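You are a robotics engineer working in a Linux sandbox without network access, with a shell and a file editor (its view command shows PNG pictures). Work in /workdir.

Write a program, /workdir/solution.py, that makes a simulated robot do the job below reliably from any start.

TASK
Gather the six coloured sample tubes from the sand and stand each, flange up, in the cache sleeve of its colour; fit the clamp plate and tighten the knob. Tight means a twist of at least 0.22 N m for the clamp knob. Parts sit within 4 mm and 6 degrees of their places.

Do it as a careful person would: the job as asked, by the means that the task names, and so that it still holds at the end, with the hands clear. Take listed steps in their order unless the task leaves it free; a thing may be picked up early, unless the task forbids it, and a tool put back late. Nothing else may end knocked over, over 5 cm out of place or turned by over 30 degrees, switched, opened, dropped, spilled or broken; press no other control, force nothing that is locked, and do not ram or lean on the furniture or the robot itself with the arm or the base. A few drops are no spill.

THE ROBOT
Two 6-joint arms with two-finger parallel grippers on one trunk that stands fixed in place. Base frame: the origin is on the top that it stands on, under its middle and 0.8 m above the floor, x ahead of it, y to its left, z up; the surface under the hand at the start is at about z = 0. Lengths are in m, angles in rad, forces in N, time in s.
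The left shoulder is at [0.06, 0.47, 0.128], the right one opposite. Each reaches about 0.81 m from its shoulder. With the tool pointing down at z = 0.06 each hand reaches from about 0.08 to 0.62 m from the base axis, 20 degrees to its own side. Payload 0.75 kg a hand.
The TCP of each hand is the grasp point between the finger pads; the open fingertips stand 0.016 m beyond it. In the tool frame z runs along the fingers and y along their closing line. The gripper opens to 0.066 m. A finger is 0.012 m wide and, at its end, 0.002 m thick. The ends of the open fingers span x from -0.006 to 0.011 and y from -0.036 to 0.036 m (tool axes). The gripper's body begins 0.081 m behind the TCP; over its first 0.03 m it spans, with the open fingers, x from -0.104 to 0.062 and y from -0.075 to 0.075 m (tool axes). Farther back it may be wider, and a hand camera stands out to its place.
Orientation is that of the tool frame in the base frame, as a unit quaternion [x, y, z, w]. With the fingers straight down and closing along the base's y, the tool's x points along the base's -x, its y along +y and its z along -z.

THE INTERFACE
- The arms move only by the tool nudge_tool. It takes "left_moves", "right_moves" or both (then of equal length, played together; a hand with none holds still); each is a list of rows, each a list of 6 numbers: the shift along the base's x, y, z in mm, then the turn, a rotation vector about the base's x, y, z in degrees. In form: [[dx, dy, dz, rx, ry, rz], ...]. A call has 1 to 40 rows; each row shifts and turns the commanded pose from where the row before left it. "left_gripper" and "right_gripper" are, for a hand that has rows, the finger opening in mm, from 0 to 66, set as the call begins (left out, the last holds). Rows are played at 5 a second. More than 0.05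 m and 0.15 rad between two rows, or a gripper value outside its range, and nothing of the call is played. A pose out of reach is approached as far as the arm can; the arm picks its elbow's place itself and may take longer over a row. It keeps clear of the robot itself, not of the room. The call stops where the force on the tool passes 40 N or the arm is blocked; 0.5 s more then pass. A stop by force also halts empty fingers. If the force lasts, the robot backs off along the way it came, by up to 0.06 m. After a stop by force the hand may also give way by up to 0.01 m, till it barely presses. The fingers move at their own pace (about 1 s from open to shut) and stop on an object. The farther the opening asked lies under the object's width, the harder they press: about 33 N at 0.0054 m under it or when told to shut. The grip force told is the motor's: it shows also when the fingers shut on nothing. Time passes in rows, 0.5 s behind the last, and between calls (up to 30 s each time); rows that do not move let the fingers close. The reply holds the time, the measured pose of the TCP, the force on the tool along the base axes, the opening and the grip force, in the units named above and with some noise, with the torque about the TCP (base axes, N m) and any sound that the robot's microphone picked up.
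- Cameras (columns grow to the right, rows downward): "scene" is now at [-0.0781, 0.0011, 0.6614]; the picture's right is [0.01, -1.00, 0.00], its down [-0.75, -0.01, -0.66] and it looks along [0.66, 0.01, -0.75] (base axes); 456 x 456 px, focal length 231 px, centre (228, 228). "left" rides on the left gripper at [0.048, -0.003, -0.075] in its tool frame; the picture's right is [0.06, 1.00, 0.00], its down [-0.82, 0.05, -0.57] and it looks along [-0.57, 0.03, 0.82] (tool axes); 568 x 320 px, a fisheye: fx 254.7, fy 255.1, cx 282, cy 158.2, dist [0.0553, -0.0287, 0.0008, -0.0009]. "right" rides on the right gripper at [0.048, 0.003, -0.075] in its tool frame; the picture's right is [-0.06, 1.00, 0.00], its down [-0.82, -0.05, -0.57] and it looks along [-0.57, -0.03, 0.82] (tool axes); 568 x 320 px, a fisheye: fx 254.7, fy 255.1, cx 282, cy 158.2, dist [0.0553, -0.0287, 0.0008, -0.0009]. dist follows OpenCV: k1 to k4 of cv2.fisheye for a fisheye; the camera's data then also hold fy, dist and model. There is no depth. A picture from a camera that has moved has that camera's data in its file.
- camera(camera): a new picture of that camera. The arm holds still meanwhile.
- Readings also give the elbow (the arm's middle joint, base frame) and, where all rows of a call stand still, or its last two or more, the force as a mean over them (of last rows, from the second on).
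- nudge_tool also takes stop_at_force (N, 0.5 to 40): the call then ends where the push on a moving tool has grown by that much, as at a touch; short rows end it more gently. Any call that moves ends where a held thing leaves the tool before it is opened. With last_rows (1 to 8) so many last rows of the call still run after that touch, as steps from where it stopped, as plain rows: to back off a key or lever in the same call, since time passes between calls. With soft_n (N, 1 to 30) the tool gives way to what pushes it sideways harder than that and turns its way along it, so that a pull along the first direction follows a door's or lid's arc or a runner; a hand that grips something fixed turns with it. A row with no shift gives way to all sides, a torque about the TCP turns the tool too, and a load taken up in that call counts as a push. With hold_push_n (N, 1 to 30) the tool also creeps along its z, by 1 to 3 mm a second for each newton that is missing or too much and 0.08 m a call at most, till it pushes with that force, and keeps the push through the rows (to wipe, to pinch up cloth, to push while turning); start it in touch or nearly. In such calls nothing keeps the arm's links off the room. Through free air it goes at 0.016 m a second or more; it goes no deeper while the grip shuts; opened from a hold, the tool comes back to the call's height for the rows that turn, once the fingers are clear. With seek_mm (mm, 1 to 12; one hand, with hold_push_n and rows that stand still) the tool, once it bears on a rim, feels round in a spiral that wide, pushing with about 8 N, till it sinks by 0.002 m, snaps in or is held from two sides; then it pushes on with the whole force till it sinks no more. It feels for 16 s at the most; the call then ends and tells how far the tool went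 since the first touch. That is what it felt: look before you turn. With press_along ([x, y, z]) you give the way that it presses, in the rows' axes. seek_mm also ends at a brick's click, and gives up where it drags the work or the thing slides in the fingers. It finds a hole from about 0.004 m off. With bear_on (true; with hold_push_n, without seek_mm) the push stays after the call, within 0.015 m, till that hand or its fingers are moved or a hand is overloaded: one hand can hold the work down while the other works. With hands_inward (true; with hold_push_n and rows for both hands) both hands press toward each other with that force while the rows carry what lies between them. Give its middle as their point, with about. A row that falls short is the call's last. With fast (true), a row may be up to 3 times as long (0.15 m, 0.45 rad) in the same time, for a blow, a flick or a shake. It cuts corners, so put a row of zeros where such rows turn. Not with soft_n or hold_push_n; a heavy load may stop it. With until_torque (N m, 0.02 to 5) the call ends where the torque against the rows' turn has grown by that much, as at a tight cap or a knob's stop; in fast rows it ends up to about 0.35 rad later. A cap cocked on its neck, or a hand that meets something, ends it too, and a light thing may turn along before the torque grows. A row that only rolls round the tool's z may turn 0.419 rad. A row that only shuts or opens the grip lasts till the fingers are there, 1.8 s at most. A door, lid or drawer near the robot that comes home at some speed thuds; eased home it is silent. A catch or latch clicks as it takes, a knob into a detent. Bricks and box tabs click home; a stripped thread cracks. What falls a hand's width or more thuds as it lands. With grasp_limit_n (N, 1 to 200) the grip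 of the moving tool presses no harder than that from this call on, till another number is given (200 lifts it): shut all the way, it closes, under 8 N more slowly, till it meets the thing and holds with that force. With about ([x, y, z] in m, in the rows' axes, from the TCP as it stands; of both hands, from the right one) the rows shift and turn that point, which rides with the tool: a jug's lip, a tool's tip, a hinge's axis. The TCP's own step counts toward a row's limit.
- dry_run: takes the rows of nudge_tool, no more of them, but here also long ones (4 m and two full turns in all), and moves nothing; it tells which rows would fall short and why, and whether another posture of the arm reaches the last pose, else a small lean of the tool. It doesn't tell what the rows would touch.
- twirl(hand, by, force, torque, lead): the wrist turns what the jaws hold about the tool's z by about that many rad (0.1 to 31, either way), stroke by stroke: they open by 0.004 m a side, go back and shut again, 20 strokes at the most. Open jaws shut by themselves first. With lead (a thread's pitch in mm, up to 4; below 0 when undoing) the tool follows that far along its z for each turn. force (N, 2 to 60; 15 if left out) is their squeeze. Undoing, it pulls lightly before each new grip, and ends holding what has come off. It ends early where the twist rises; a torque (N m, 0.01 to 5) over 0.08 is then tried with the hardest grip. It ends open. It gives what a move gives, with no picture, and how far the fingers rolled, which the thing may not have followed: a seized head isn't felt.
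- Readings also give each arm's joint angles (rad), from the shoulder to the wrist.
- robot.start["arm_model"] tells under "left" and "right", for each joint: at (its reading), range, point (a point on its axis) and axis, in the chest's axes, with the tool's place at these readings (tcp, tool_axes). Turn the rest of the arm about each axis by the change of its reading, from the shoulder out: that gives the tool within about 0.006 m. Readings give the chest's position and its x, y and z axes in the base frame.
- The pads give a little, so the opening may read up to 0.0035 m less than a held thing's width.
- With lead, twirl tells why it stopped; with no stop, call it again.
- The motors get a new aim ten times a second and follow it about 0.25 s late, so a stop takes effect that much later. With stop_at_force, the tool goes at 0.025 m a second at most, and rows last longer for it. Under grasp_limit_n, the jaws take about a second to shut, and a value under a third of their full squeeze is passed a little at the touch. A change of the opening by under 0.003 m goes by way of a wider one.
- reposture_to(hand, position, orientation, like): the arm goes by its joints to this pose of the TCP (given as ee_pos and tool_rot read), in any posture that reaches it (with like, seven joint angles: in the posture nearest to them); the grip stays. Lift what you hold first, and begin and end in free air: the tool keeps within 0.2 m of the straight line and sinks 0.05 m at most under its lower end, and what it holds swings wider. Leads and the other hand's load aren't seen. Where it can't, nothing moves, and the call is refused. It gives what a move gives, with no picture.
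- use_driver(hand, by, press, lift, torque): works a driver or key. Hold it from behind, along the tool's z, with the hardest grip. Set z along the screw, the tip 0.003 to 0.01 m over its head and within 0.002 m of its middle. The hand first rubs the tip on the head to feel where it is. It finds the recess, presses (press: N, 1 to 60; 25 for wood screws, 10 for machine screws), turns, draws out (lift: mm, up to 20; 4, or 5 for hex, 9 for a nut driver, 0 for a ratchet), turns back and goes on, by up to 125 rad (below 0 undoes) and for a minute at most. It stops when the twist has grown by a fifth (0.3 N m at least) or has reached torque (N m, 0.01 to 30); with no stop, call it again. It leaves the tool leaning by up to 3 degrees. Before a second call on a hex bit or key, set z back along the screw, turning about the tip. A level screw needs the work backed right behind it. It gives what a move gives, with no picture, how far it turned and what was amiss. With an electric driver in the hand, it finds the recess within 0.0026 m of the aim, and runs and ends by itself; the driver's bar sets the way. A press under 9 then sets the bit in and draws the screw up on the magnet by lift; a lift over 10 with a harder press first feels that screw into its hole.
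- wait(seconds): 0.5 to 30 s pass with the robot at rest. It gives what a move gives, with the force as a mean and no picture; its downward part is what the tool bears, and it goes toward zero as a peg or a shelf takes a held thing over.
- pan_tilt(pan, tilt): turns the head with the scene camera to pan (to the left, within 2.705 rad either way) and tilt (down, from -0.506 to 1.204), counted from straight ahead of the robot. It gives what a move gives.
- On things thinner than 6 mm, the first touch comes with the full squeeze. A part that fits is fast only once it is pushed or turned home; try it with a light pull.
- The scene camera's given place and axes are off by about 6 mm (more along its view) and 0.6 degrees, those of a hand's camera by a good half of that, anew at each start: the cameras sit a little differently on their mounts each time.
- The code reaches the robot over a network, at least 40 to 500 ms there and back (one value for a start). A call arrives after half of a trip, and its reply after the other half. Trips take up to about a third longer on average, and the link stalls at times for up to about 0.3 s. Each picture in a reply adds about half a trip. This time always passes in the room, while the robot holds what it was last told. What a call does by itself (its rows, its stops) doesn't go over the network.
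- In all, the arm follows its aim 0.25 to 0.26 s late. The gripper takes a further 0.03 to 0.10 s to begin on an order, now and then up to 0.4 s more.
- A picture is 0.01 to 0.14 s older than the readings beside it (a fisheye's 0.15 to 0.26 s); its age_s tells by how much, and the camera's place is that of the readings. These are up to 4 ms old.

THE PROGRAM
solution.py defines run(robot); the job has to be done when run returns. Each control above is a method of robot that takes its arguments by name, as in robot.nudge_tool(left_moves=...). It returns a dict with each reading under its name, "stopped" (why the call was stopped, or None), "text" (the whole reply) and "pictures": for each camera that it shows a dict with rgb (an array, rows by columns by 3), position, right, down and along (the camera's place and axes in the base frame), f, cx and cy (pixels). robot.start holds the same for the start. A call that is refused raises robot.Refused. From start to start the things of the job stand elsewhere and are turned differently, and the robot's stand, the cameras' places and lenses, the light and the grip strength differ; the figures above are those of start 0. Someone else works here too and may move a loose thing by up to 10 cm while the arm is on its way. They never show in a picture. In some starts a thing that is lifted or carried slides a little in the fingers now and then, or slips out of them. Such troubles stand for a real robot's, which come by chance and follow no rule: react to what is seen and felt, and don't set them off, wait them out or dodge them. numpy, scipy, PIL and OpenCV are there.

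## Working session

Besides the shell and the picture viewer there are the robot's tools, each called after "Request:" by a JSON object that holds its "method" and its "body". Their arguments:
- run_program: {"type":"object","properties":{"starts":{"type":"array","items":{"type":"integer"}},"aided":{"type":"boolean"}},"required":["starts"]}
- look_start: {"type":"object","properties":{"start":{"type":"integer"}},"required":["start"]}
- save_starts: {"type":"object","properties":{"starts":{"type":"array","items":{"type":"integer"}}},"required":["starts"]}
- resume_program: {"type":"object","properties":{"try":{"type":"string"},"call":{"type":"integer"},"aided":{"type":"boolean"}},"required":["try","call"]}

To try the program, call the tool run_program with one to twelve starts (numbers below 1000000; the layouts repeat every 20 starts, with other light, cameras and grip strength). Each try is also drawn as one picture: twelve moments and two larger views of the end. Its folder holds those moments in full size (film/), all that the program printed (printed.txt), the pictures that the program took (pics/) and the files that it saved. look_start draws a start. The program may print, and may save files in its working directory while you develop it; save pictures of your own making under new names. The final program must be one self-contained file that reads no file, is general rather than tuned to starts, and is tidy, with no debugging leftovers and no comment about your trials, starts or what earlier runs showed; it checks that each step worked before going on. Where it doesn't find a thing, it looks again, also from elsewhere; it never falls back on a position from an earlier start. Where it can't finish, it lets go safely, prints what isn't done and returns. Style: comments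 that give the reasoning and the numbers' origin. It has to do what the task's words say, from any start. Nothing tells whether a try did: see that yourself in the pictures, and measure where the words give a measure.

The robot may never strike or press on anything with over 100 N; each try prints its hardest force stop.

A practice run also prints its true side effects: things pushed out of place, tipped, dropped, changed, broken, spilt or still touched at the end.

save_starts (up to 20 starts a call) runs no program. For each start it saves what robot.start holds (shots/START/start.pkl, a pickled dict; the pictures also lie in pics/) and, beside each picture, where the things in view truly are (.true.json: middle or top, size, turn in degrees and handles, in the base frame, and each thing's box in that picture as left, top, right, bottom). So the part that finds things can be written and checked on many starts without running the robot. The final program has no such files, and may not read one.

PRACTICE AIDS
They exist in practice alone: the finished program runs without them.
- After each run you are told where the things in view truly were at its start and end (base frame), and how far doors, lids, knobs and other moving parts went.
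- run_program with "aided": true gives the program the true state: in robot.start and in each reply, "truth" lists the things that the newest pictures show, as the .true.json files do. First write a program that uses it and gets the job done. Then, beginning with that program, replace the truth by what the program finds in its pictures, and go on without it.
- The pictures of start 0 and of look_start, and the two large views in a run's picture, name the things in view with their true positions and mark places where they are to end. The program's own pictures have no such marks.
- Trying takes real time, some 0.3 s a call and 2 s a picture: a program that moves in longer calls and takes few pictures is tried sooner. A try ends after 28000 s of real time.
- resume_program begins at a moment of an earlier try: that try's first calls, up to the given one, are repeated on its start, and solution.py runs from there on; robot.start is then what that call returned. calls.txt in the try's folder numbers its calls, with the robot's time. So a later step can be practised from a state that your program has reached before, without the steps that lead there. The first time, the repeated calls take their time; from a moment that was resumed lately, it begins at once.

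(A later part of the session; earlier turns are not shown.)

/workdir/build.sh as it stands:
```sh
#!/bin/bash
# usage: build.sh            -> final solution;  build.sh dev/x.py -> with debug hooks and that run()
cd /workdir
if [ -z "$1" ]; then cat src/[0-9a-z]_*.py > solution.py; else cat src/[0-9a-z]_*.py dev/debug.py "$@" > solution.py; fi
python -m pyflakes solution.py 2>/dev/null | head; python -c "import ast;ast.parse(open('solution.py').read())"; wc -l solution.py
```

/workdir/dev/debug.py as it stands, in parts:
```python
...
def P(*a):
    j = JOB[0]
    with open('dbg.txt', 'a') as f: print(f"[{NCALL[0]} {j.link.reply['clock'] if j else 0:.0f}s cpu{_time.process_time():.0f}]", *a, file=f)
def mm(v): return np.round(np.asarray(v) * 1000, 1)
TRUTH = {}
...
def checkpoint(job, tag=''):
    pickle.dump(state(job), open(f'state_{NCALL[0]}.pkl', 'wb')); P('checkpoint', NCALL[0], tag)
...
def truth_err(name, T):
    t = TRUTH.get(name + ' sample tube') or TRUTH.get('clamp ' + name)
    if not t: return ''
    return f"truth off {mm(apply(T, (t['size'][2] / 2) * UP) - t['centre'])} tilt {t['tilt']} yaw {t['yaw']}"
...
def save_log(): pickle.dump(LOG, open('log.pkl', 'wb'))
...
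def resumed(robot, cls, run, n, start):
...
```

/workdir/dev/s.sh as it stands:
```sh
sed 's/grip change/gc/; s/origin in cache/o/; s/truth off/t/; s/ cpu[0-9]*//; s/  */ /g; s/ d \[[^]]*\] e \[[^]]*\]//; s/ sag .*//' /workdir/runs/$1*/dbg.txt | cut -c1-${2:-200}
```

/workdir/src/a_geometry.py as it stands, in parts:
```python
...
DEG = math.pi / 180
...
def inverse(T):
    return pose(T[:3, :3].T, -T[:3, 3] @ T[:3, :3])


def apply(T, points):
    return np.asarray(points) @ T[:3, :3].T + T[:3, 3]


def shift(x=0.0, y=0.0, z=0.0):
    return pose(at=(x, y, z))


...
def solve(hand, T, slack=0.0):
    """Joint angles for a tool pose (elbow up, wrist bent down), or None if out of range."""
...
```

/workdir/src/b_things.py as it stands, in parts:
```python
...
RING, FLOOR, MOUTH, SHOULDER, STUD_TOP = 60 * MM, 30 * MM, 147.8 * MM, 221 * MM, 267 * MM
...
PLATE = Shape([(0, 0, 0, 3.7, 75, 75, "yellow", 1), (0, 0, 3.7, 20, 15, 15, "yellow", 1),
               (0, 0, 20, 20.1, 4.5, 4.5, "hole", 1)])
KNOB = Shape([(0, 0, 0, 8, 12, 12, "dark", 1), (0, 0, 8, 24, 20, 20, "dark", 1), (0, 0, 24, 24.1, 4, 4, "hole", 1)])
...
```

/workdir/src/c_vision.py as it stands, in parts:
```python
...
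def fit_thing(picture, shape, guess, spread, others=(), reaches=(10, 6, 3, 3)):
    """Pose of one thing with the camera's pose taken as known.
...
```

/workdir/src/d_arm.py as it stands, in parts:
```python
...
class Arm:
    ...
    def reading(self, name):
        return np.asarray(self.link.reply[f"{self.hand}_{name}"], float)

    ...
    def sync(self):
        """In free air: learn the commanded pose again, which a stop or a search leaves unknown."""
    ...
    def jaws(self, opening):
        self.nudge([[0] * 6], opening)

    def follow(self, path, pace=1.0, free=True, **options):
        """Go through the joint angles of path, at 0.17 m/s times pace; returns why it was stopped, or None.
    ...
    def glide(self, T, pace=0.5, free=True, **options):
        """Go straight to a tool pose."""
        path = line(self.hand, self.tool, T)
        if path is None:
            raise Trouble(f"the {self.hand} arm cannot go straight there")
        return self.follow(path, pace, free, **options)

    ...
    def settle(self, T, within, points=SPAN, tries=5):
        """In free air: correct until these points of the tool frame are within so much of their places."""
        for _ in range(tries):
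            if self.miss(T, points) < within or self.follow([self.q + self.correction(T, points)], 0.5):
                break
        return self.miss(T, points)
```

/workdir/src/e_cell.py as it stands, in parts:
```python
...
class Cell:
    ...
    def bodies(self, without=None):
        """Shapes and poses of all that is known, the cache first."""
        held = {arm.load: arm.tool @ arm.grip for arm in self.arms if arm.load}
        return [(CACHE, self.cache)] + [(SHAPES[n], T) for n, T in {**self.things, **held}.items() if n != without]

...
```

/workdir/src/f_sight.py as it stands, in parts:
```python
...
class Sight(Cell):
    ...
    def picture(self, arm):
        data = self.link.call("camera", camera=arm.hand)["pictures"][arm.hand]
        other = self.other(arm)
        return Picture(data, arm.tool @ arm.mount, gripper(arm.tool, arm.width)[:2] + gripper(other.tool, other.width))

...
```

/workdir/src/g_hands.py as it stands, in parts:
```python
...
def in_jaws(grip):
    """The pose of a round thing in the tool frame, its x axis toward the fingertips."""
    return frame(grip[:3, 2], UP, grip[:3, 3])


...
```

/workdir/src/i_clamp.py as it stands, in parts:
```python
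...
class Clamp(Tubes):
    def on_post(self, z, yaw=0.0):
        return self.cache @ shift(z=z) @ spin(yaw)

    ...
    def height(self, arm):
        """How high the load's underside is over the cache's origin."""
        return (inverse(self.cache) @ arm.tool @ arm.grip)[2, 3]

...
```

```bash
cd /workdir; bash dev/s.sh 016 | head -80
```

```text
[236 706s] >> take ['left', 'plate']
[238 720s] follow left to [399. 172. 102.] mm [-1. -1.8 1.9] w 66.2 F [-0.2 0.2 -0.5]
[239 720s] confirm plate True [([0.79], [129.0]), ([0.8], [129.0]), ([0.19], [33.0]), ([0.46], [74.0])] (array([453.3, 180.7, 43. ]), 't [-6.6 -1.2 -1. ] tilt 0 yaw -90.0')
[240 723s] follow left to [419. 175. 88.] mm [0. 0.5 0.3] w 48.0 F [-0.2 0.2 0.9]
[241 723s] confirm plate True [([0.74], [141.0]), ([0.73], [142.0]), ([0.14], [25.0]), ([0.4], [71.0])] (array([454.4, 180. , 43.9]), 't [-5.6 -2. -0.1] tilt 0 yaw -90.0')
[242 726s] follow left to [449. 179. 69.] mm [-0.3 0.3 -1.4] w 48.0 F [0. 1.5 0.3]
[243 727s] jaws left 0 -> 31.1 24.0
[244 730s] follow left to [449. 179. 129.] mm [-1.8 -0.4 -7. ] w 31.1 F [ 0.4 -2.3 -3.2]
[245 730s] watch left plate [([0.62, 0.61], [47.0, 95.0]), ([0.62, 0.61], [47.0, 95.0])] gc [1.1 0.2 0.4] [ 0. -0. 0.3] o [ 0.1 165.5 97.8] lean 0.8 t [-6.3 -1.1 -0.7] tilt 1 yaw -90.0
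[246 742s] follow left to [454. 20. 316.] mm [ 0.9 2.6 -5. ] w 31.1 F [ 0.8 -0.8 -1.6]
[247 742s] watch left plate [([0.0, 0.44], [0.0, 72.0]), ([0.0, 0.44], [0.0, 70.0])] gc [ 0.1 -0.5 2.1] [-0. 3.2 -0.1] o [ 0.4 2.8 285.3] lean 4.6 t [-5.8 -1.5 -2.3] tilt 2 yaw -179.0
[248 746s] follow left to [454. 21. 298.] mm [ 1. -0.2 -5.3] w 31.1 F [ 0.1 0.3 -3.8]
[249 748s] follow left to [454. 21. 298.] mm [ 1.1 0.6 -2.3] w 31.1 F [ 3.3 -2.5 -1.9]
[250 749s] follow left to [454. 21. 298.] mm [ 0.3 0.3 -0. ] w 31.1 F [-1.4 1.1 -4.7]
[251 752s] follow left to [454. 21. 280.] mm [-0.1 -0.4 0.7] w 31.1 F [-3.7 3.7 -5.3]
[251 752s] plate [459. 15. 268.] tilt 3 yaw -180.0 255.7
[252 755s] follow left to [454. 21. 249.] mm [-0.7 -0.1 3.1] w 31.1 F [-1.4 1. -4. ]
[252 755s] plate [460. 16. 238.] tilt 2 yaw -180.0 227.1
[252 755s] >> release ['left']
[253 756s] jaws left 66.0 -> 65.8 0.0
[254 759s] follow left to [453. 21. 312.] mm [-1.3 2.3 8.2] w 65.8 F [ 1.6 -1.2 1.7]
[255 759s] plate [460. 15. 235.] tilt 0 yaw -180.0 {'name': 'clamp plate', 'centre': [0.46, 0.015, 0.235], 'size': [0.15, 0.15, 0.02], 'yaw': -180.0, 'tilt': 0, 'foot_top_z': [0.225, 0.245]}
[255 759s] checkpoint 255 plate
[255 759s] >> take ['left', 'knob']
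[257 775s] follow left to [318. 110. 88.] mm [-0.2 -4.4 2.9] w 65.8 F [ 0.3 -4.6 -1.6]
[258 775s] confirm knob True [([0.68], [93.0]), ([0.68], [94.0]), ([0.33], [22.0])] (array([372.7, 99.4, 29.6]), 't [-5.3 -2.6 -0.4] tilt 0 yaw -90.0')
[259 778s] follow left to [339. 106. 74.] mm [-1.2 -0.3 0.6] w 57.9 F [-0.5 2. -0.3]
[260 778s] confirm knob True [([0.65], [109.0]), ([0.65], [110.0]), ([0.27], [10.0])] (array([372.2, 99. , 30. ]), 't [-5.7 -2.9 -0. ] tilt 0 yaw -90.0')
[261 782s] follow left to [366. 100. 54.] mm [-0.4 0.5 -0.7] w 57.9 F [ 0.4 1.9 -1.1]
[262 783s] jaws left 0 -> 38.3 23.9
[263 786s] follow left to [366. 100. 114.] mm [-0.1 0.3 -0.7] w 38.3 F [ 0.7 -2.8 -0.6]
[264 786s] watch left knob [([0.67, 0.69], [209.0, 103.0]), ([0.67, 0.25], [165.0, 51.0])] gc [1.1 0.9 1.3] [ 0. -0.6 0.4] o [-79.1 86.7 88.2] lean 0.8 t [-4.7 -1.8 -0.9] tilt 0 yaw -90.0
[264 786s] checkpoint 264 
[265 792s] follow right to [ 250. -330. 300.] mm [-1.8 -0.4 3.3] w 66.1 F [-1.9 0.2 -1.9]
[266 801s] follow left to [448. 14. 317.] mm [0.8 1.1 0.4] w 38.3 F [ 1.1 -2.8 1.9]
[267 801s] watch left knob [([0.61, 0.73], [11.0, 106.0]), ([0.62, 0.52], [11.0, 82.0])] gc [-1.8 -1.7 1.1] [ 0. -0.3 0.1] o [ 2.8 -0.6 293.3] lean 0.2 t [-1.5 -0.1 -0.3] tilt 1 yaw -81.0
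[268 804s] follow left to [446. 16. 297.] mm [ 0.5 -1.6 -6. ] w 38.3 F [ 6.4 -13.5 5.8]
[269 806s] follow left to [446. 15. 297.] mm [ 0.2 -1. -4.1] w 38.3 F [ 1.2 -1.6 -1.1]
[270 808s] follow left to [446. 15. 297.] mm [-0.3 0.1 2. ] w 38.3 F [ 3.1 -5.5 1.1]
[271 810s] follow left to [446. 15. 297.] mm [-1.4 0.5 1.6] w 38.3 F [-3.7 7.4 -4.9]
[272 811s] follow left to [446. 15. 297.] mm [0.2 0.6 0.1] w 38.3 F [-1.9 3.1 -3.9]
[273 814s] follow left to [446. 16. 279.] mm [ 0.1 0.5 11.6] w 38.3 F [ 3.4 -7.3 8.9]
[274 814s] knob [457. 15. 279.] tilt 1 yaw -81.0 266.8 {'name': 'clamp knob', 'centre': [0.457, 0.015, 0.279], 'size': [0.04, 0.04, 0.024], 'yaw': -81.0, 'tilt': 1, 'foot_top_z': [0.267, 0.292]}
[275 816s] follow left to [446. 16. 283.] mm [ 0.2 -0.1 7.8] w 38.3 F [ 4.6 -9.6 7.5]
[275 816s] K knob [457. 15. 279.] tilt 1 yaw -83.0 266.7 [0.07 0.03 0.05]
[276 820s] follow left to [448. 20. 283.] mm [1.5 0.6 7.2] w 38.3 F [ 4.1 -6.5 3.8]
[276 820s] K knob [458. 17. 279.] tilt 1 yaw -115.0 266.1 [ 0. -0.02 0.08]
[277 825s] follow left to [452. 23. 283.] mm [-0.4 1.6 8.5] w 38.3 F [-2. 1.3 0.1]
[277 825s] K knob [459. 19. 279.] tilt 1 yaw -147.0 267.4 [-0.15 -0.08 0.01]
[278 827s] follow left to [452. 23. 300.] mm [0. 2.6 0.8] w 38.3 F [-2.9 3.4 -3.2]
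[278 827s] K pull knob [459. 21. 288.] tilt 2 yaw -147.0 276.1
```

```bash
cd /workdir && cat > dev/x5.py <<'E'
def tr(name='knob'):
    t = TRUTH['clamp ' + name]
    return f"{name} {mm(t['centre'])} tilt {t['tilt']} yaw {t['yaw']} z {t['foot_top_z']}"
def run(robot):
    j = resumed(robot, Job, '016_start3', 267, 3)
    try:
        a = j.arms[0]; p = j.picture(a)
        f = fit_thing(p, KNOB, a.tool @ a.grip, [.005, .005, .003, .02, .02, 1e-5], j.bodies('knob'))
        a.grip = in_jaws(inverse(a.tool) @ f.bodies[0][1]); P('own', f.share, truth_err('knob', a.tool @ a.grip), mm(a.grip[:3, 3]))
        f = fit_thing(p, PLATE, j.things['plate'], [.005, .005, .003, .02, .02, 1e-5], j.bodies('plate'))
        P('plate seen', f.share, f.found, mm(f.x[:3]), truth_err('plate', f.bodies[0][1]))
        hold = inverse(a.grip); yaw = -2 * DEG
        def tool(z, x=0, y=0, yaw=yaw): return shift(x, y) @ j.on_post(STUD_TOP + z, yaw) @ hold
        def say(*t): P('K', *t, tr(), 'est', mm((inverse(j.cache) @ a.tool @ a.grip)[:3, 3]), a.reading('ft_force'), a.reading('torque'))
        a.glide(tool(.005), .3); a.settle(tool(.005), .001, apply(a.grip, [(0, 0, 0), (0.015, 0, 0), (0, 0.015, 0)]), 4); say('over')
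        a.glide(tool(-.008), .15, free=False); say('down')
        for k in range(18):
            if j.height(a) < STUD_TOP - .002: break
            r, th = (.0015 + .00015 * k), k * 1.0
            a.glide(tool(-.008, r * math.cos(th), r * math.sin(th)), .15, free=False); say('spiral')
        j.picture(a)
        z = j.height(a) - STUD_TOP
        a.glide(tool(z - .012), .15, free=False); say('press')
        z = j.height(a) - STUD_TOP
        for y in range(-18, -100, -16):
            a.glide(tool(z - .008, yaw=y * DEG), .4, free=False); say('turn')
        z = j.height(a) - STUD_TOP; j.picture(a)
        a.glide(tool(z + .008, yaw=y * DEG), .2, free=False); say('pull')
    finally: save_log()
E
./build.sh dev/x5.py
```

```text
1654 solution.py
```

Request:
{"method": "resume_program", "body": {"try": "016_start3", "call": 267, "aided": true}}

```text
start 3: the program ran to its end; ended at 834 s after 15 calls; force stops 0; side effects: cache knob is still touched; picture: runs/017_start3/film.png
truly, at the start (base frame, m): red sample tube middle [0.262, -0.039, 0.016], turned 0.0 degrees; yellow sample tube middle [0.464, -0.33, 0.016], turned 72.0 degrees; green sample tube middle [0.28, 0.184, 0.016], turned -168.0 degrees; blue sample tube middle [0.419, -0.215, 0.016], turned 84.0 degrees; orange sample tube middle [0.369, -0.079, 0.016], turned 36.0 degrees; purple sample tube middle [0.456, 0.32, 0.016], turned -66.0 degrees; clamp plate middle [0.459, 0.182, 0.054], turned -90.0 degrees; clamp knob middle [0.377, 0.102, 0.042], turned -90.0 degrees; crust crumb middle [0.309, 0.232, 0.004], turned 4.0 degrees; crust crumb middle [0.251, 0.197, 0.004], turned -1.0 degrees; crust crumb middle [0.316, 0.143, 0.004], turned -83.0 degrees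; crust crumb middle [0.338, 0.157, 0.004], turned -90.0 degrees; crust crumb middle [0.353, 0.21, 0.004], turned -29.0 degrees; crust crumb middle [0.255, 0.152, 0.003], turned -69.0 degrees; crust crumb middle [0.322, 0.27, 0.003], turned 74.0 degrees; crust crumb middle [0.389, 0.162, 0.003], turned 42.0 degrees
truly, at the end (base frame, m): red sample tube middle [0.398, 0.015, 0.128], turned 100.0 degrees; yellow sample tube middle [0.488, -0.036, 0.128], turned -153.0 degrees; green sample tube middle [0.519, 0.015, 0.128], turned -19.0 degrees; blue sample tube middle [0.489, 0.067, 0.128], turned -7.0 degrees; orange sample tube middle [0.43, -0.036, 0.128], turned -170.0 degrees; purple sample tube middle [0.428, 0.068, 0.128], turned 11.0 degrees; clamp plate middle [0.459, 0.015, 0.235], turned -180.0 degrees; clamp knob middle [0.459, 0.016, 0.264], turned -173.0 degrees; sample cache middle [0.45, 0.072, 0.134], turned -90.0 degrees; tube cap middle [0.284, -0.548, 0.195], turned -80.0 degrees; flat pebble middle [0.479, -0.11, 0.008], turned -107.0 degrees; tube cap middle [0.284, -0.614, 0.195], turned -105.0 degrees; sample tube middle [0.284, -0.548, 0.103], turned -80.0 degrees; blue tube rack middle [0.28, -0.515, 0.019], turned -90.0 degrees; sample tube middle [0.284, -0.614, 0.103], turned -105.0 degrees; crust crumb middle [0.743, -0.052, 0.003], turned -49.0 degrees
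```

```bash
cd /workdir; bash dev/s.sh 017 | grep -v follow | head -80
```

```text
[268 801s] own [np.float64(0.7627835827012241)] t [-2.7 -0.2 -1. ] tilt 1 yaw -77.0 [17.8 -0.6 21.5]
[268 801s] plate seen [np.float64(0.8116590696659078)] [np.float64(47.07622604062266)] [-0.4 -0.2 -0.4] t [-5. -0.7 -1. ] tilt 0 yaw -180.0
[271 807s] K over knob [458. 14. 283.] tilt 1 yaw -77.0 z [0.271, 0.296] est [ -0.4 -0.7 271.6] [ 6. -12. 4.4] [0.15 0. 0.09]
[272 810s] K down knob [459. 15. 268.] tilt 1 yaw -77.0 z [0.255, 0.28] est [ 0.8 -0.5 255.4] [ 6.7 -13.3 4.4] [ 0.08 -0.03 0.11]
[274 812s] K press knob [459. 15. 264.] tilt 0 yaw -77.0 z [0.252, 0.277] est [ 1.6 0.2 251.9] [ 1.8 -3.5 4.2] [ 0.2 -0.04 0.15]
[275 816s] K turn knob [459. 16. 265.] tilt 0 yaw -93.0 z [0.252, 0.277] est [ 1.3 -0. 252.1] [ 3.1 -2.8 0.2] [-0.15 -0.33 -0.01]
[276 818s] K turn knob [459. 15. 264.] tilt 0 yaw -109.0 z [0.252, 0.276] est [ 1.8 -0.3 252.2] [ 3.6 -3.2 0.9] [-0.24 -0.15 0. ]
[277 822s] K turn knob [459. 16. 264.] tilt 0 yaw -125.0 z [0.252, 0.276] est [ 1.3 -0.9 252.6] [ 3.5 -5.2 1.1] [-0.17 -0.15 0.1 ]
[278 825s] K turn knob [458. 16. 265.] tilt 0 yaw -140.0 z [0.252, 0.277] est [ -1.9 -0.8 252.4] [ 2.3 -4.2 1.1] [-0.13 0.11 0.03]
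[279 828s] K turn knob [459. 16. 264.] tilt 0 yaw -156.0 z [0.252, 0.276] est [ -1. -0.6 252.4] [-2.1 -1.3 -1.4] [-0.27 0. 0.16]
[280 831s] K turn knob [459. 16. 264.] tilt 0 yaw -172.0 z [0.252, 0.276] est [ -1.3 -0.9 253. ] [-3.5 1.3 0.1] [0.04 0.29 0.11]
[282 834s] K pull knob [459. 16. 264.] tilt 0 yaw -173.0 z [0.252, 0.276] est [ -1.4 0.1 252.4] [-7. 4.7 -8.4] [-0.17 -0.26 0.09]
```

```bash
cd /workdir && cat > dev/x5.py <<'E'
def tr(name='knob'):
    t = TRUTH['clamp ' + name]
    return f"{mm(t['centre'])} tilt {t['tilt']} yaw {t['yaw']}"
def run(robot):
    j = resumed(robot, Job, '016_start3', 267, 3)
    try:
        a = j.arms[0]; p = j.picture(a)
        f = fit_thing(p, KNOB, a.tool @ a.grip, [.005, .005, .003, .02, .02, 1e-5], j.bodies('knob'))
        a.grip = in_jaws(inverse(a.tool) @ f.bodies[0][1])
        hold = inverse(a.grip); yaw = -2 * DEG
        def tool(z, x=0, y=0, yaw=yaw): return shift(x, y) @ j.on_post(STUD_TOP + z, yaw) @ hold
        def say(*t): P('K', *t, tr(), 'est', mm((inverse(j.cache) @ a.tool @ a.grip)[:3, 3]), a.reading('ft_force'), a.reading('torque'))
        for n, (x, y) in enumerate([(.0045, 0), (-.002, .002), (.001, -.004), (.001, .003), (-.003, -.002), (.004, .003)]):
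            a.glide(tool(.005, x, y), .3, free=False); a.sync(); a.settle(tool(.005, x, y), .001, apply(a.grip, [(0, 0, 0), (0.015, 0, 0), (0, 0.015, 0)]), 2)
            a.glide(tool(-.007, x, y), .15, free=False); say('down', n)
            for k in range(5):
                if j.height(a) < STUD_TOP - .003: break
                a.follow([solve(a.hand, tool(-.007, x + .0015 * t * math.cos(t * 2 * math.pi), y + .0015 * t * math.sin(t * 2 * math.pi)), .1) for t in np.linspace(k, k + 1, 17)[1:]], .03, free=False); say(' spiral')
            a.glide(shift(z=.018) @ a.tool, .3, free=False)
        a.glide(tool(.005, .001), .3); a.settle(tool(.005, .001), .001, apply(a.grip, [(0, 0, 0), (0.015, 0, 0), (0, 0.015, 0)]), 4)
        a.glide(tool(-.008, .001), .15, free=False); say('down')
        for k in range(5):
            if j.height(a) < STUD_TOP - .003: break
            a.follow([solve(a.hand, tool(-.007, .0015 * t * math.cos(t * 2 * math.pi), .0015 * t * math.sin(t * 2 * math.pi)), .1) for t in np.linspace(k, k + 1, 17)[1:]], .03, free=False); say(' spiral')
        if j.height(a) > STUD_TOP - .003: return
        a.glide(tool(-.020), .15, free=False); say('press')
        def arc(z, y0, y1): return [solve(a.hand, tool(z, yaw=y * DEG), .1) for y in np.linspace(y0, y1, 12)]
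        for k in range(40):
            z = j.height(a) - STUD_TOP
            if TRUTH['clamp knob']['centre'][2] < .2575: break
            a.follow(arc(z - (.005 if k == 0 else .001), -2, -96), .7, free=False); say('stroke', k)
            a.jaws(.056); a.follow(arc(z, -96, -2), 1); j.picture(a); say(' back'); a.jaws(0); say(' shut')
        checkpoint(j, 'near')
    finally: save_log()
E
./build.sh dev/x5.py
```

```text
1659 solution.py
```

Request:
{"method": "resume_program", "body": {"try": "016_start3", "call": 267, "aided": true}}

```text
start 3: the program ran to its end; ended at 1599 s after 264 calls; force stops 0; side effects: none; picture: runs/018_start3/film.png
truly, at the start (base frame, m): red sample tube middle [0.262, -0.039, 0.016], turned 0.0 degrees; yellow sample tube middle [0.464, -0.33, 0.016], turned 72.0 degrees; green sample tube middle [0.28, 0.184, 0.016], turned -168.0 degrees; blue sample tube middle [0.419, -0.215, 0.016], turned 84.0 degrees; orange sample tube middle [0.369, -0.079, 0.016], turned 36.0 degrees; purple sample tube middle [0.456, 0.32, 0.016], turned -66.0 degrees; clamp plate middle [0.459, 0.182, 0.054], turned -90.0 degrees; clamp knob middle [0.377, 0.102, 0.042], turned -90.0 degrees; crust crumb middle [0.309, 0.232, 0.004], turned 4.0 degrees; crust crumb middle [0.251, 0.197, 0.004], turned -1.0 degrees; crust crumb middle [0.316, 0.143, 0.004], turned -83.0 degrees; crust crumb middle [0.338, 0.157, 0.004], turned -90.0 degrees; crust crumb middle [0.353, 0.21, 0.004], turned -29.0 degrees; crust crumb middle [0.255, 0.152, 0.003], turned -69.0 degrees; crust crumb middle [0.322, 0.27, 0.003], turned 74.0 degrees; crust crumb middle [0.389, 0.162, 0.003], turned 42.0 degrees
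truly, at the end (base frame, m): red sample tube middle [0.396, 0.006, 0.128], turned 105.0 degrees; yellow sample tube middle [0.489, -0.038, 0.128], turned -148.0 degrees; green sample tube middle [0.515, 0.015, 0.128], turned -15.0 degrees; blue sample tube middle [0.482, 0.065, 0.128], turned -3.0 degrees; orange sample tube middle [0.43, -0.042, 0.128], turned -166.0 degrees; purple sample tube middle [0.421, 0.061, 0.128], turned 15.0 degrees; clamp plate middle [0.456, 0.011, 0.235], turned -176.0 degrees; clamp knob middle [0.456, 0.011, 0.262], turned 14.0 degrees; tube cap middle [0.284, -0.548, 0.195], turned -80.0 degrees; sample cache middle [0.443, 0.066, 0.134], turned -86.0 degrees; tube cap middle [0.284, -0.614, 0.195], turned -105.0 degrees; sample tube middle [0.284, -0.548, 0.103], turned -80.0 degrees; flat pebble middle [0.479, -0.11, 0.008], turned -107.0 degrees; blue tube rack middle [0.28, -0.515, 0.019], turned -90.0 degrees; sample tube middle [0.284, -0.614, 0.103], turned -105.0 degrees; crust crumb middle [0.488, 0.268, 0.003], turned 49.0 degrees
```

```bash
cd /workdir; bash dev/s.sh 018 | grep -v "follow\|jaws\| back" | head -90
```

```text
[272 810s] K down 0 [463. 15. 279.] tilt 0 yaw -77.0 est [ 5. 0.2 266.5] [ 3.2 -7.4 4. ] [-0.01 0. 0.11]
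[273 814s] K spiral [464. 14. 279.] tilt 0 yaw -77.0 est [ 5.4 -0.4 267.3] [ 2.6 -4.9 3.5] [-0.02 0.09 0.01]
[274 821s] K spiral [461. 15. 274.] tilt 1 yaw -77.0 est [ 3.5 0.7 262.1] [ 0.7 -8.2 6.1] [0.26 0.17 0.15]
[279 831s] K down 1 [457. 16. 279.] tilt 0 yaw -77.0 est [ -1.6 0.7 266.1] [ 0.2 -0.8 2.8] [-0.11 -0.13 -0.04]
[280 835s] K spiral [456. 17. 279.] tilt 1 yaw -77.0 est [ -1.2 2.1 267.9] [ 0.4 -3.1 3.7] [0.03 0.11 0.06]
[281 842s] K spiral [460. 15. 268.] tilt 1 yaw -77.0 est [ 2.1 0.5 256.5] [ 4.3 -8.5 2.4] [-0.11 0.05 -0.06]
[286 852s] K down 2 [459. 11. 279.] tilt 0 yaw -77.0 est [ 1.6 -3.1 267.5] [-2.9 8.4 -3. ] [-0.05 -0.13 -0.03]
[287 857s] K spiral [460. 11. 279.] tilt 0 yaw -77.0 est [ 2.1 -4.3 266.4] [-0.7 0. 0.8] [-0.07 -0.07 0.06]
[288 863s] K spiral [462. 11. 279.] tilt 0 yaw -77.0 est [ 4.1 -4.1 266.8] [-0.5 3. 0.3] [-0.11 -0.06 -0.07]
[290 872s] K spiral [458. 10. 274.] tilt 2 yaw -77.0 est [ 0.9 -3.9 261.6] [-8. 10.7 -5.3] [ 0. -0.05 -0.04]
[294 882s] K down 3 [459. 17. 279.] tilt 1 yaw -77.0 est [ 1.1 1.9 266.6] [ 1.6 -2.5 2.7] [-0.12 -0.1 -0.06]
[295 886s] K spiral [459. 19. 279.] tilt 1 yaw -77.0 est [ 1.4 4.3 266.8] [-4.8 8.7 -3.6] [-0.04 -0.08 0.02]
[296 892s] K spiral [461. 17. 279.] tilt 1 yaw -77.0 est [ 3.4 1.8 267.2] [ 4.7 -9.6 8.4] [-0.01 0.1 0.12]
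[297 901s] K spiral [462. 16. 279.] tilt 1 yaw -77.0 est [ 3.9 0.5 266.9] [-0.6 1.2 0. ] [-0.08 -0.08 -0.09]
[299 912s] K spiral [462. 14. 279.] tilt 1 yaw -78.0 est [ 4.3 -1.6 267.1] [ 5.1 -12.3 8.3] [-0.01 0.06 0.05]
[301 926s] K spiral [457. 10. 273.] tilt 2 yaw -78.0 est [ -0.4 -4.3 261. ] [-3.7 2.8 -2.6] [-0.11 0.06 -0.04]
[306 936s] K down 4 [456. 11. 271.] tilt 1 yaw -77.0 est [ -1.7 -4.1 259.2] [ 6.4 -12.7 4.4] [0.06 0.07 0. ]
[311 946s] K down 5 [463. 16. 279.] tilt 1 yaw -77.0 est [ 5.3 1.7 266.9] [ 5.8 -11.7 6.7] [0.06 0.15 0.05]
[312 951s] K spiral [463. 17. 279.] tilt 1 yaw -77.0 est [ 5. 1.8 267.5] [ 3.7 -5.1 2.8] [-0.03 0.03 -0.13]
[313 957s] K spiral [464. 16. 279.] tilt 1 yaw -77.0 est [ 6.6 1.1 267. ] [ 4.1 -8.4 3.3] [0.07 0.01 0.12]
[314 966s] K spiral [465. 16. 279.] tilt 1 yaw -77.0 est [ 7. 1.1 266.9] [-1.7 2.9 -1.2] [-0.07 0.04 -0.09]
[316 977s] K spiral [467. 15. 279.] tilt 1 yaw -77.0 est [ 8.7 -0. 266.6] [ 5.6 -12.6 6.5] [-0.04 0.13 0.11]
[318 991s] K spiral [468. 15. 279.] tilt 1 yaw -77.0 est [ 11. 0.2 266.2] [ 3.9 -7.3 4. ] [-0.03 -0.02 0.11]
[325 1004s] K down [459. 15. 279.] tilt 1 yaw -77.0 est [ 0.9 -0.5 266.5] [ 0.5 -4.1 2. ] [-0.16 0.06 -0.06]
[326 1008s] K spiral [459. 16. 279.] tilt 1 yaw -77.0 est [ 1.5 0.9 267.3] [ 2.9 -5.5 2.2] [0.02 0.03 0.02]
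[327 1015s] K spiral [459. 16. 279.] tilt 1 yaw -77.0 est [ 1.6 1. 266.5] [-4.2 8. -4.6] [-0.07 -0.1 -0.01]
[328 1024s] K spiral [459. 11. 279.] tilt 1 yaw -77.0 est [ 1.4 -3.5 266.5] [ 2.8 -9.5 4.3] [-0.05 0.04 0.02]
[330 1035s] K spiral [457. 10. 273.] tilt 2 yaw -78.0 est [ -0.3 -4.2 260.5] [ 3. -12.6 5.1] [0.11 0.21 0.07]
[331 1037s] K press [456. 11. 265.] tilt 0 yaw -78.0 est [ -2.1 -5.1 252.3] [ 2.3 -3.4 -1.1] [ 0.12 -0.13 -0.08]
[332 1044s] K stroke 0 [454. 11. 265.] tilt 1 yaw -170.0 est [ -7.1 -5.3 252.2] [-8.2 0.4 -5.7] [-0.32 0.08 0.17]
[336 1052s] K shut [452. 11. 265.] tilt 1 yaw -169.0 est [ -4.1 -3.5 259.5] [-3.9 7.3 -0.1] [-0.16 -0.11 -0.18]
[337 1058s] K stroke 1 [455. 11. 264.] tilt 0 yaw 98.0 est [ -5.9 -6.8 258.6] [-7.5 0.3 -0.5] [-0.35 -0.02 0.15]
[341 1065s] K shut [454. 11. 264.] tilt 1 yaw 99.0 est [ -3.1 -3.7 261.9] [-2.3 5.6 0.6] [-0.15 -0.06 -0.05]
[342 1071s] K stroke 2 [456. 11. 264.] tilt 0 yaw 6.0 est [ -5.2 -6.7 262.3] [-7.6 1.3 -0.5] [-0.27 -0.03 0.15]
[346 1079s] K shut [455. 11. 264.] tilt 0 yaw 5.0 est [ -0.8 -3.8 259.2] [ 4.2 -5.6 0.1] [0.14 0.13 0. ]
[347 1085s] K stroke 3 [454. 11. 264.] tilt 1 yaw -87.0 est [ -7.3 -7.3 259.1] [-4.5 -0.9 0.6] [-0.25 -0.01 0.13]
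[351 1093s] K shut [454. 11. 264.] tilt 1 yaw -82.0 est [ -2.7 -3.9 260.1] [-3.8 9.4 -1.7] [-0.19 -0.11 -0.08]
[352 1099s] K stroke 4 [455. 11. 263.] tilt 0 yaw -174.0 est [ -6.2 -6.8 258.3] [-6.8 0.1 0.3] [-0.28 -0.07 0.2 ]
[356 1107s] K shut [454. 11. 263.] tilt 0 yaw -173.0 est [ -3.2 -3.3 260.9] [-1.7 4.1 0.6] [-0.27 -0.1 -0.18]
[357 1113s] K stroke 5 [456. 11. 263.] tilt 0 yaw 95.0 est [ -4.6 -5.6 259.8] [-4.2 -1.5 0.1] [-0.15 0.12 0.08]
[361 1121s] K shut [453. 12. 263.] tilt 1 yaw 99.0 est [ -3. -3.5 261.6] [-3. 5.7 0.2] [-0.08 -0.14 0.06]
[362 1127s] K stroke 6 [456. 11. 262.] tilt 0 yaw 6.0 est [ -5.4 -7.4 260.7] [-4.7 -0.6 0.1] [-0.23 0.05 0.14]
[366 1135s] K shut [456. 11. 262.] tilt 0 yaw 8.0 est [ 0.3 -1. 264. ] [ 2. -3.6 2.3] [0.08 0.03 0.01]
[367 1141s] K stroke 7 [456. 11. 262.] tilt 0 yaw 8.0 est [ 2. 0.9 264.5] [-2.5 2.3 0. ] [-0.02 0. 0.02]
[371 1149s] K shut [456. 11. 262.] tilt 0 yaw 9.0 est [ 1.6 0.9 265.1] [-1.7 2.8 -1.9] [ 0.02 -0.05 -0.08]
[372 1155s] K stroke 8 [456. 11. 262.] tilt 0 yaw 9.0 est [ 1.7 1.5 265.3] [-10.2 6.9 -5.4] [-0.11 -0.04 0.04]
[376 1163s] K shut [456. 11. 262.] tilt 0 yaw 10.0 est [ -0.2 1.2 269.3] [-5.8 11.8 -5.6] [-0.14 -0.03 -0.04]
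[377 1169s] K stroke 9 [456. 11. 262.] tilt 0 yaw 10.0 est [ 2.5 1.1 266. ] [-7.7 6.4 -5.2] [-0.08 -0.13 0.01]
[381 1177s] K shut [456. 11. 262.] tilt 0 yaw 11.0 est [ 0.8 -0.7 268.1] [ 1.6 -0.7 1.5] [ 0.06 -0.02 0. ]
[382 1183s] K stroke 10 [456. 11. 262.] tilt 0 yaw 11.0 est [ 2.2 2.2 265.6] [-0.2 0.3 -0.9] [ 0.11 0.07 -0.03]
[386 1191s] K shut [456. 11. 262.] tilt 0 yaw 11.0 est [ -0.2 0.6 268.2] [-4.9 8.3 -5.8] [-0.02 -0.08 -0.01]
[387 1197s] K stroke 11 [456. 11. 262.] tilt 0 yaw 11.0 est [ 2.9 1.4 265.6] [-1.5 -0.1 -0.2] [ 0.12 0.04 -0.03]
[391 1205s] K shut [456. 11. 262.] tilt 0 yaw 12.0 est [ 0.8 0.1 268.6] [ 0.8 -0.5 0.2] [ 0.04 -0.03 -0.04]
[392 1211s] K stroke 12 [456. 11. 262.] tilt 0 yaw 12.0 est [ 3.3 0.7 266.6] [ 5.7 -3.8 4.6] [ 0.09 0.08 -0.03]
[396 1219s] K shut [456. 11. 262.] tilt 0 yaw 12.0 est [ 1.6 0.7 269.4] [ 0. 0.5 -0.6] [-0.01 -0.04 -0.11]
[397 1225s] K stroke 13 [456. 11. 262.] tilt 0 yaw 12.0 est [ 1.2 1.1 268.2] [-8.6 6.1 -5.4] [-0.03 -0.09 0.03]
[401 1234s] K shut [456. 11. 262.] tilt 0 yaw 12.0 est [ 0.3 -0.4 270.3] [-2.2 4.2 -2.4] [ 0.03 -0.03 0.04]
[402 1240s] K stroke 14 [456. 11. 262.] tilt 0 yaw 12.0 est [ 1.3 1. 268.8] [-0.2 0.6 1.2] [ 0.04 -0.01 0.04]
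[406 1248s] K shut [456. 11. 262.] tilt 0 yaw 12.0 est [ -0.3 0.9 273.5] [-6. 11.9 -5.9] [-0.12 -0.03 -0.02]
[407 1254s] K stroke 15 [456. 11. 262.] tilt 0 yaw 12.0 est [ 1.3 1.4 271.9] [-10.1 7.2 -6.2] [-0.01 -0.08 0.04]
[411 1262s] K shut [456. 11. 262.] tilt 0 yaw 12.0 est [ 0.8 1.3 272.4] [-2.8 6.6 -3.2] [ 0. -0.09 -0.02]
[412 1268s] K stroke 16 [456. 11. 262.] tilt 0 yaw 12.0 est [ 2. 1.1 269.9] [-8.5 5.8 -5. ] [ 0.02 -0.01 0.02]
[416 1276s] K shut [456. 11. 262.] tilt 0 yaw 13.0 est [ 0.5 0.3 273.8] [-5. 10. -3.8] [-0.13 -0.06 -0.03]
[417 1282s] K stroke 17 [456. 11. 262.] tilt 0 yaw 13.0 est [ 0.6 1.2 271.6] [-9.3 6. -6. ] [-0.07 -0.09 0.03]
[421 1290s] K shut [456. 11. 262.] tilt 0 yaw 13.0 est [ -0.9 -1.3 273.2] [-0.8 1.1 -0.6] [ 0.07 -0.06 0.09]
[422 1296s] K stroke 18 [456. 11. 262.] tilt 0 yaw 13.0 est [ 1.4 1.1 270.7] [-9.8 6.6 -5.4] [-0.03 -0.1 0.03]
[426 1303s] K shut [456. 11. 262.] tilt 0 yaw 13.0 est [ 1. -0.9 273.4] [ 4.1 -7.2 4.7] [0.11 0.02 0.05]
[427 1309s] K stroke 19 [456. 11. 262.] tilt 0 yaw 13.0 est [ 2.5 1.5 271.7] [-6.3 5. -2.8] [ 0. -0.06 -0.02]
[431 1318s] K shut [456. 11. 262.] tilt 0 yaw 13.0 est [ 1.2 -0.7 274. ] [ 1.6 -3.4 2.9] [ 0.09 -0.01 0.01]
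[432 1324s] K stroke 20 [456. 11. 262.] tilt 0 yaw 13.0 est [ 1.4 0.4 269.8] [ 0.5 -0.3 1.4] [ 0.05 -0.01 -0.01]
[436 1332s] K shut [456. 11. 262.] tilt 0 yaw 13.0 est [ 1.9 -0.1 272.8] [ 3.3 -5.1 3.4] [ 0.13 -0.04 0.01]
[437 1338s] K stroke 21 [456. 11. 262.] tilt 0 yaw 13.0 est [ 1. -1.2 268.7] [ 6.5 -4.4 3.4] [ 0.11 0.02 -0.01]
[441 1346s] K shut [456. 11. 262.] tilt 0 yaw 13.0 est [ 0.1 -0.6 275.3] [-5.4 13.3 -6.4] [-0.06 -0.09 -0.05]
[442 1352s] K stroke 22 [456. 11. 262.] tilt 0 yaw 13.0 est [ 1. 0.5 270.7] [-4.5 2.6 -3.5] [-0.04 -0.13 0.05]
[446 1360s] K shut [456. 11. 262.] tilt 0 yaw 13.0 est [ -0.7 0.4 274.3] [ 0.9 -1.6 1.4] [ 0.04 -0.07 0. ]
[447 1366s] K stroke 23 [456. 11. 262.] tilt 0 yaw 13.0 est [ 1.5 0.8 273.7] [-3.7 2.7 -1.8] [ 0.01 0. -0.08]
[451 1374s] K shut [456. 11. 262.] tilt 0 yaw 13.0 est [ -1. -0.2 276. ] [-3.9 7.7 -3.7] [ 0. -0.07 0.02]
[452 1380s] K stroke 24 [456. 11. 262.] tilt 0 yaw 13.0 est [ 2.1 1.2 275.1] [-9.9 7.3 -5.4] [-0.08 -0.05 -0.02]
[456 1388s] K shut [456. 11. 262.] tilt 0 yaw 13.0 est [ 0.8 1.5 275.4] [-2. 2.8 -1.1] [ 0. -0.02 -0.07]
[457 1394s] K stroke 25 [456. 11. 262.] tilt 0 yaw 13.0 est [ 2.7 0.1 273.6] [ 3.3 -3.1 1.3] [0.09 0.06 0. ]
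[461 1402s] K shut [456. 11. 262.] tilt 0 yaw 13.0 est [ -0.7 -1.4 276.7] [-1. 2.5 -1.1] [ 0.05 -0.02 -0.01]
[462 1408s] K stroke 26 [456. 11. 262.] tilt 0 yaw 13.0 est [ 2.2 0.8 274.5] [ 3.2 -1.5 1.9] [ 0.03 -0.01 0.02]
[466 1416s] K shut [456. 11. 262.] tilt 0 yaw 13.0 est [ 0.1 -0.4 272.2] [-0.7 0.7 -2.4] [-0.1 -0.14 -0.01]
[467 1422s] K stroke 27 [456. 11. 262.] tilt 0 yaw 13.0 est [ 1.7 0.6 274.2] [-11.1 7.4 -5.4] [-0.05 -0.11 -0.01]
[471 1430s] K shut [456. 11. 262.] tilt 0 yaw 13.0 est [ -0.2 -1.3 271.3] [-1.8 3.5 -2.1] [-0.06 -0.08 0. ]
[472 1436s] K stroke 28 [456. 11. 262.] tilt 0 yaw 13.0 est [ 2.1 1.3 268.1] [-6.2 3.6 -3.2] [-0.02 -0.09 0.06]
[476 1445s] K shut [456. 11. 262.] tilt 0 yaw 13.0 est [ 0.6 -1.2 272.8] [ 2.8 -7.8 4.2] [0.13 0.03 0.05]
[477 1451s] K stroke 29 [456. 11. 262.] tilt 0 yaw 13.0 est [ 2.6 1.5 271.4] [-5.6 4.4 -3.3] [-0.01 -0.02 0.07]
[481 1459s] K shut [456. 11. 262.] tilt 0 yaw 13.0 est [ 1.1 -1.5 272.3] [ 4.3 -9.7 4.5] [0.11 0.07 0.02]
[482 1465s] K stroke 30 [456. 11. 262.] tilt 0 yaw 13.0 est [ 1.5 1.5 270.9] [-8.7 5.4 -4.9] [-0.06 -0.06 0.02]
```

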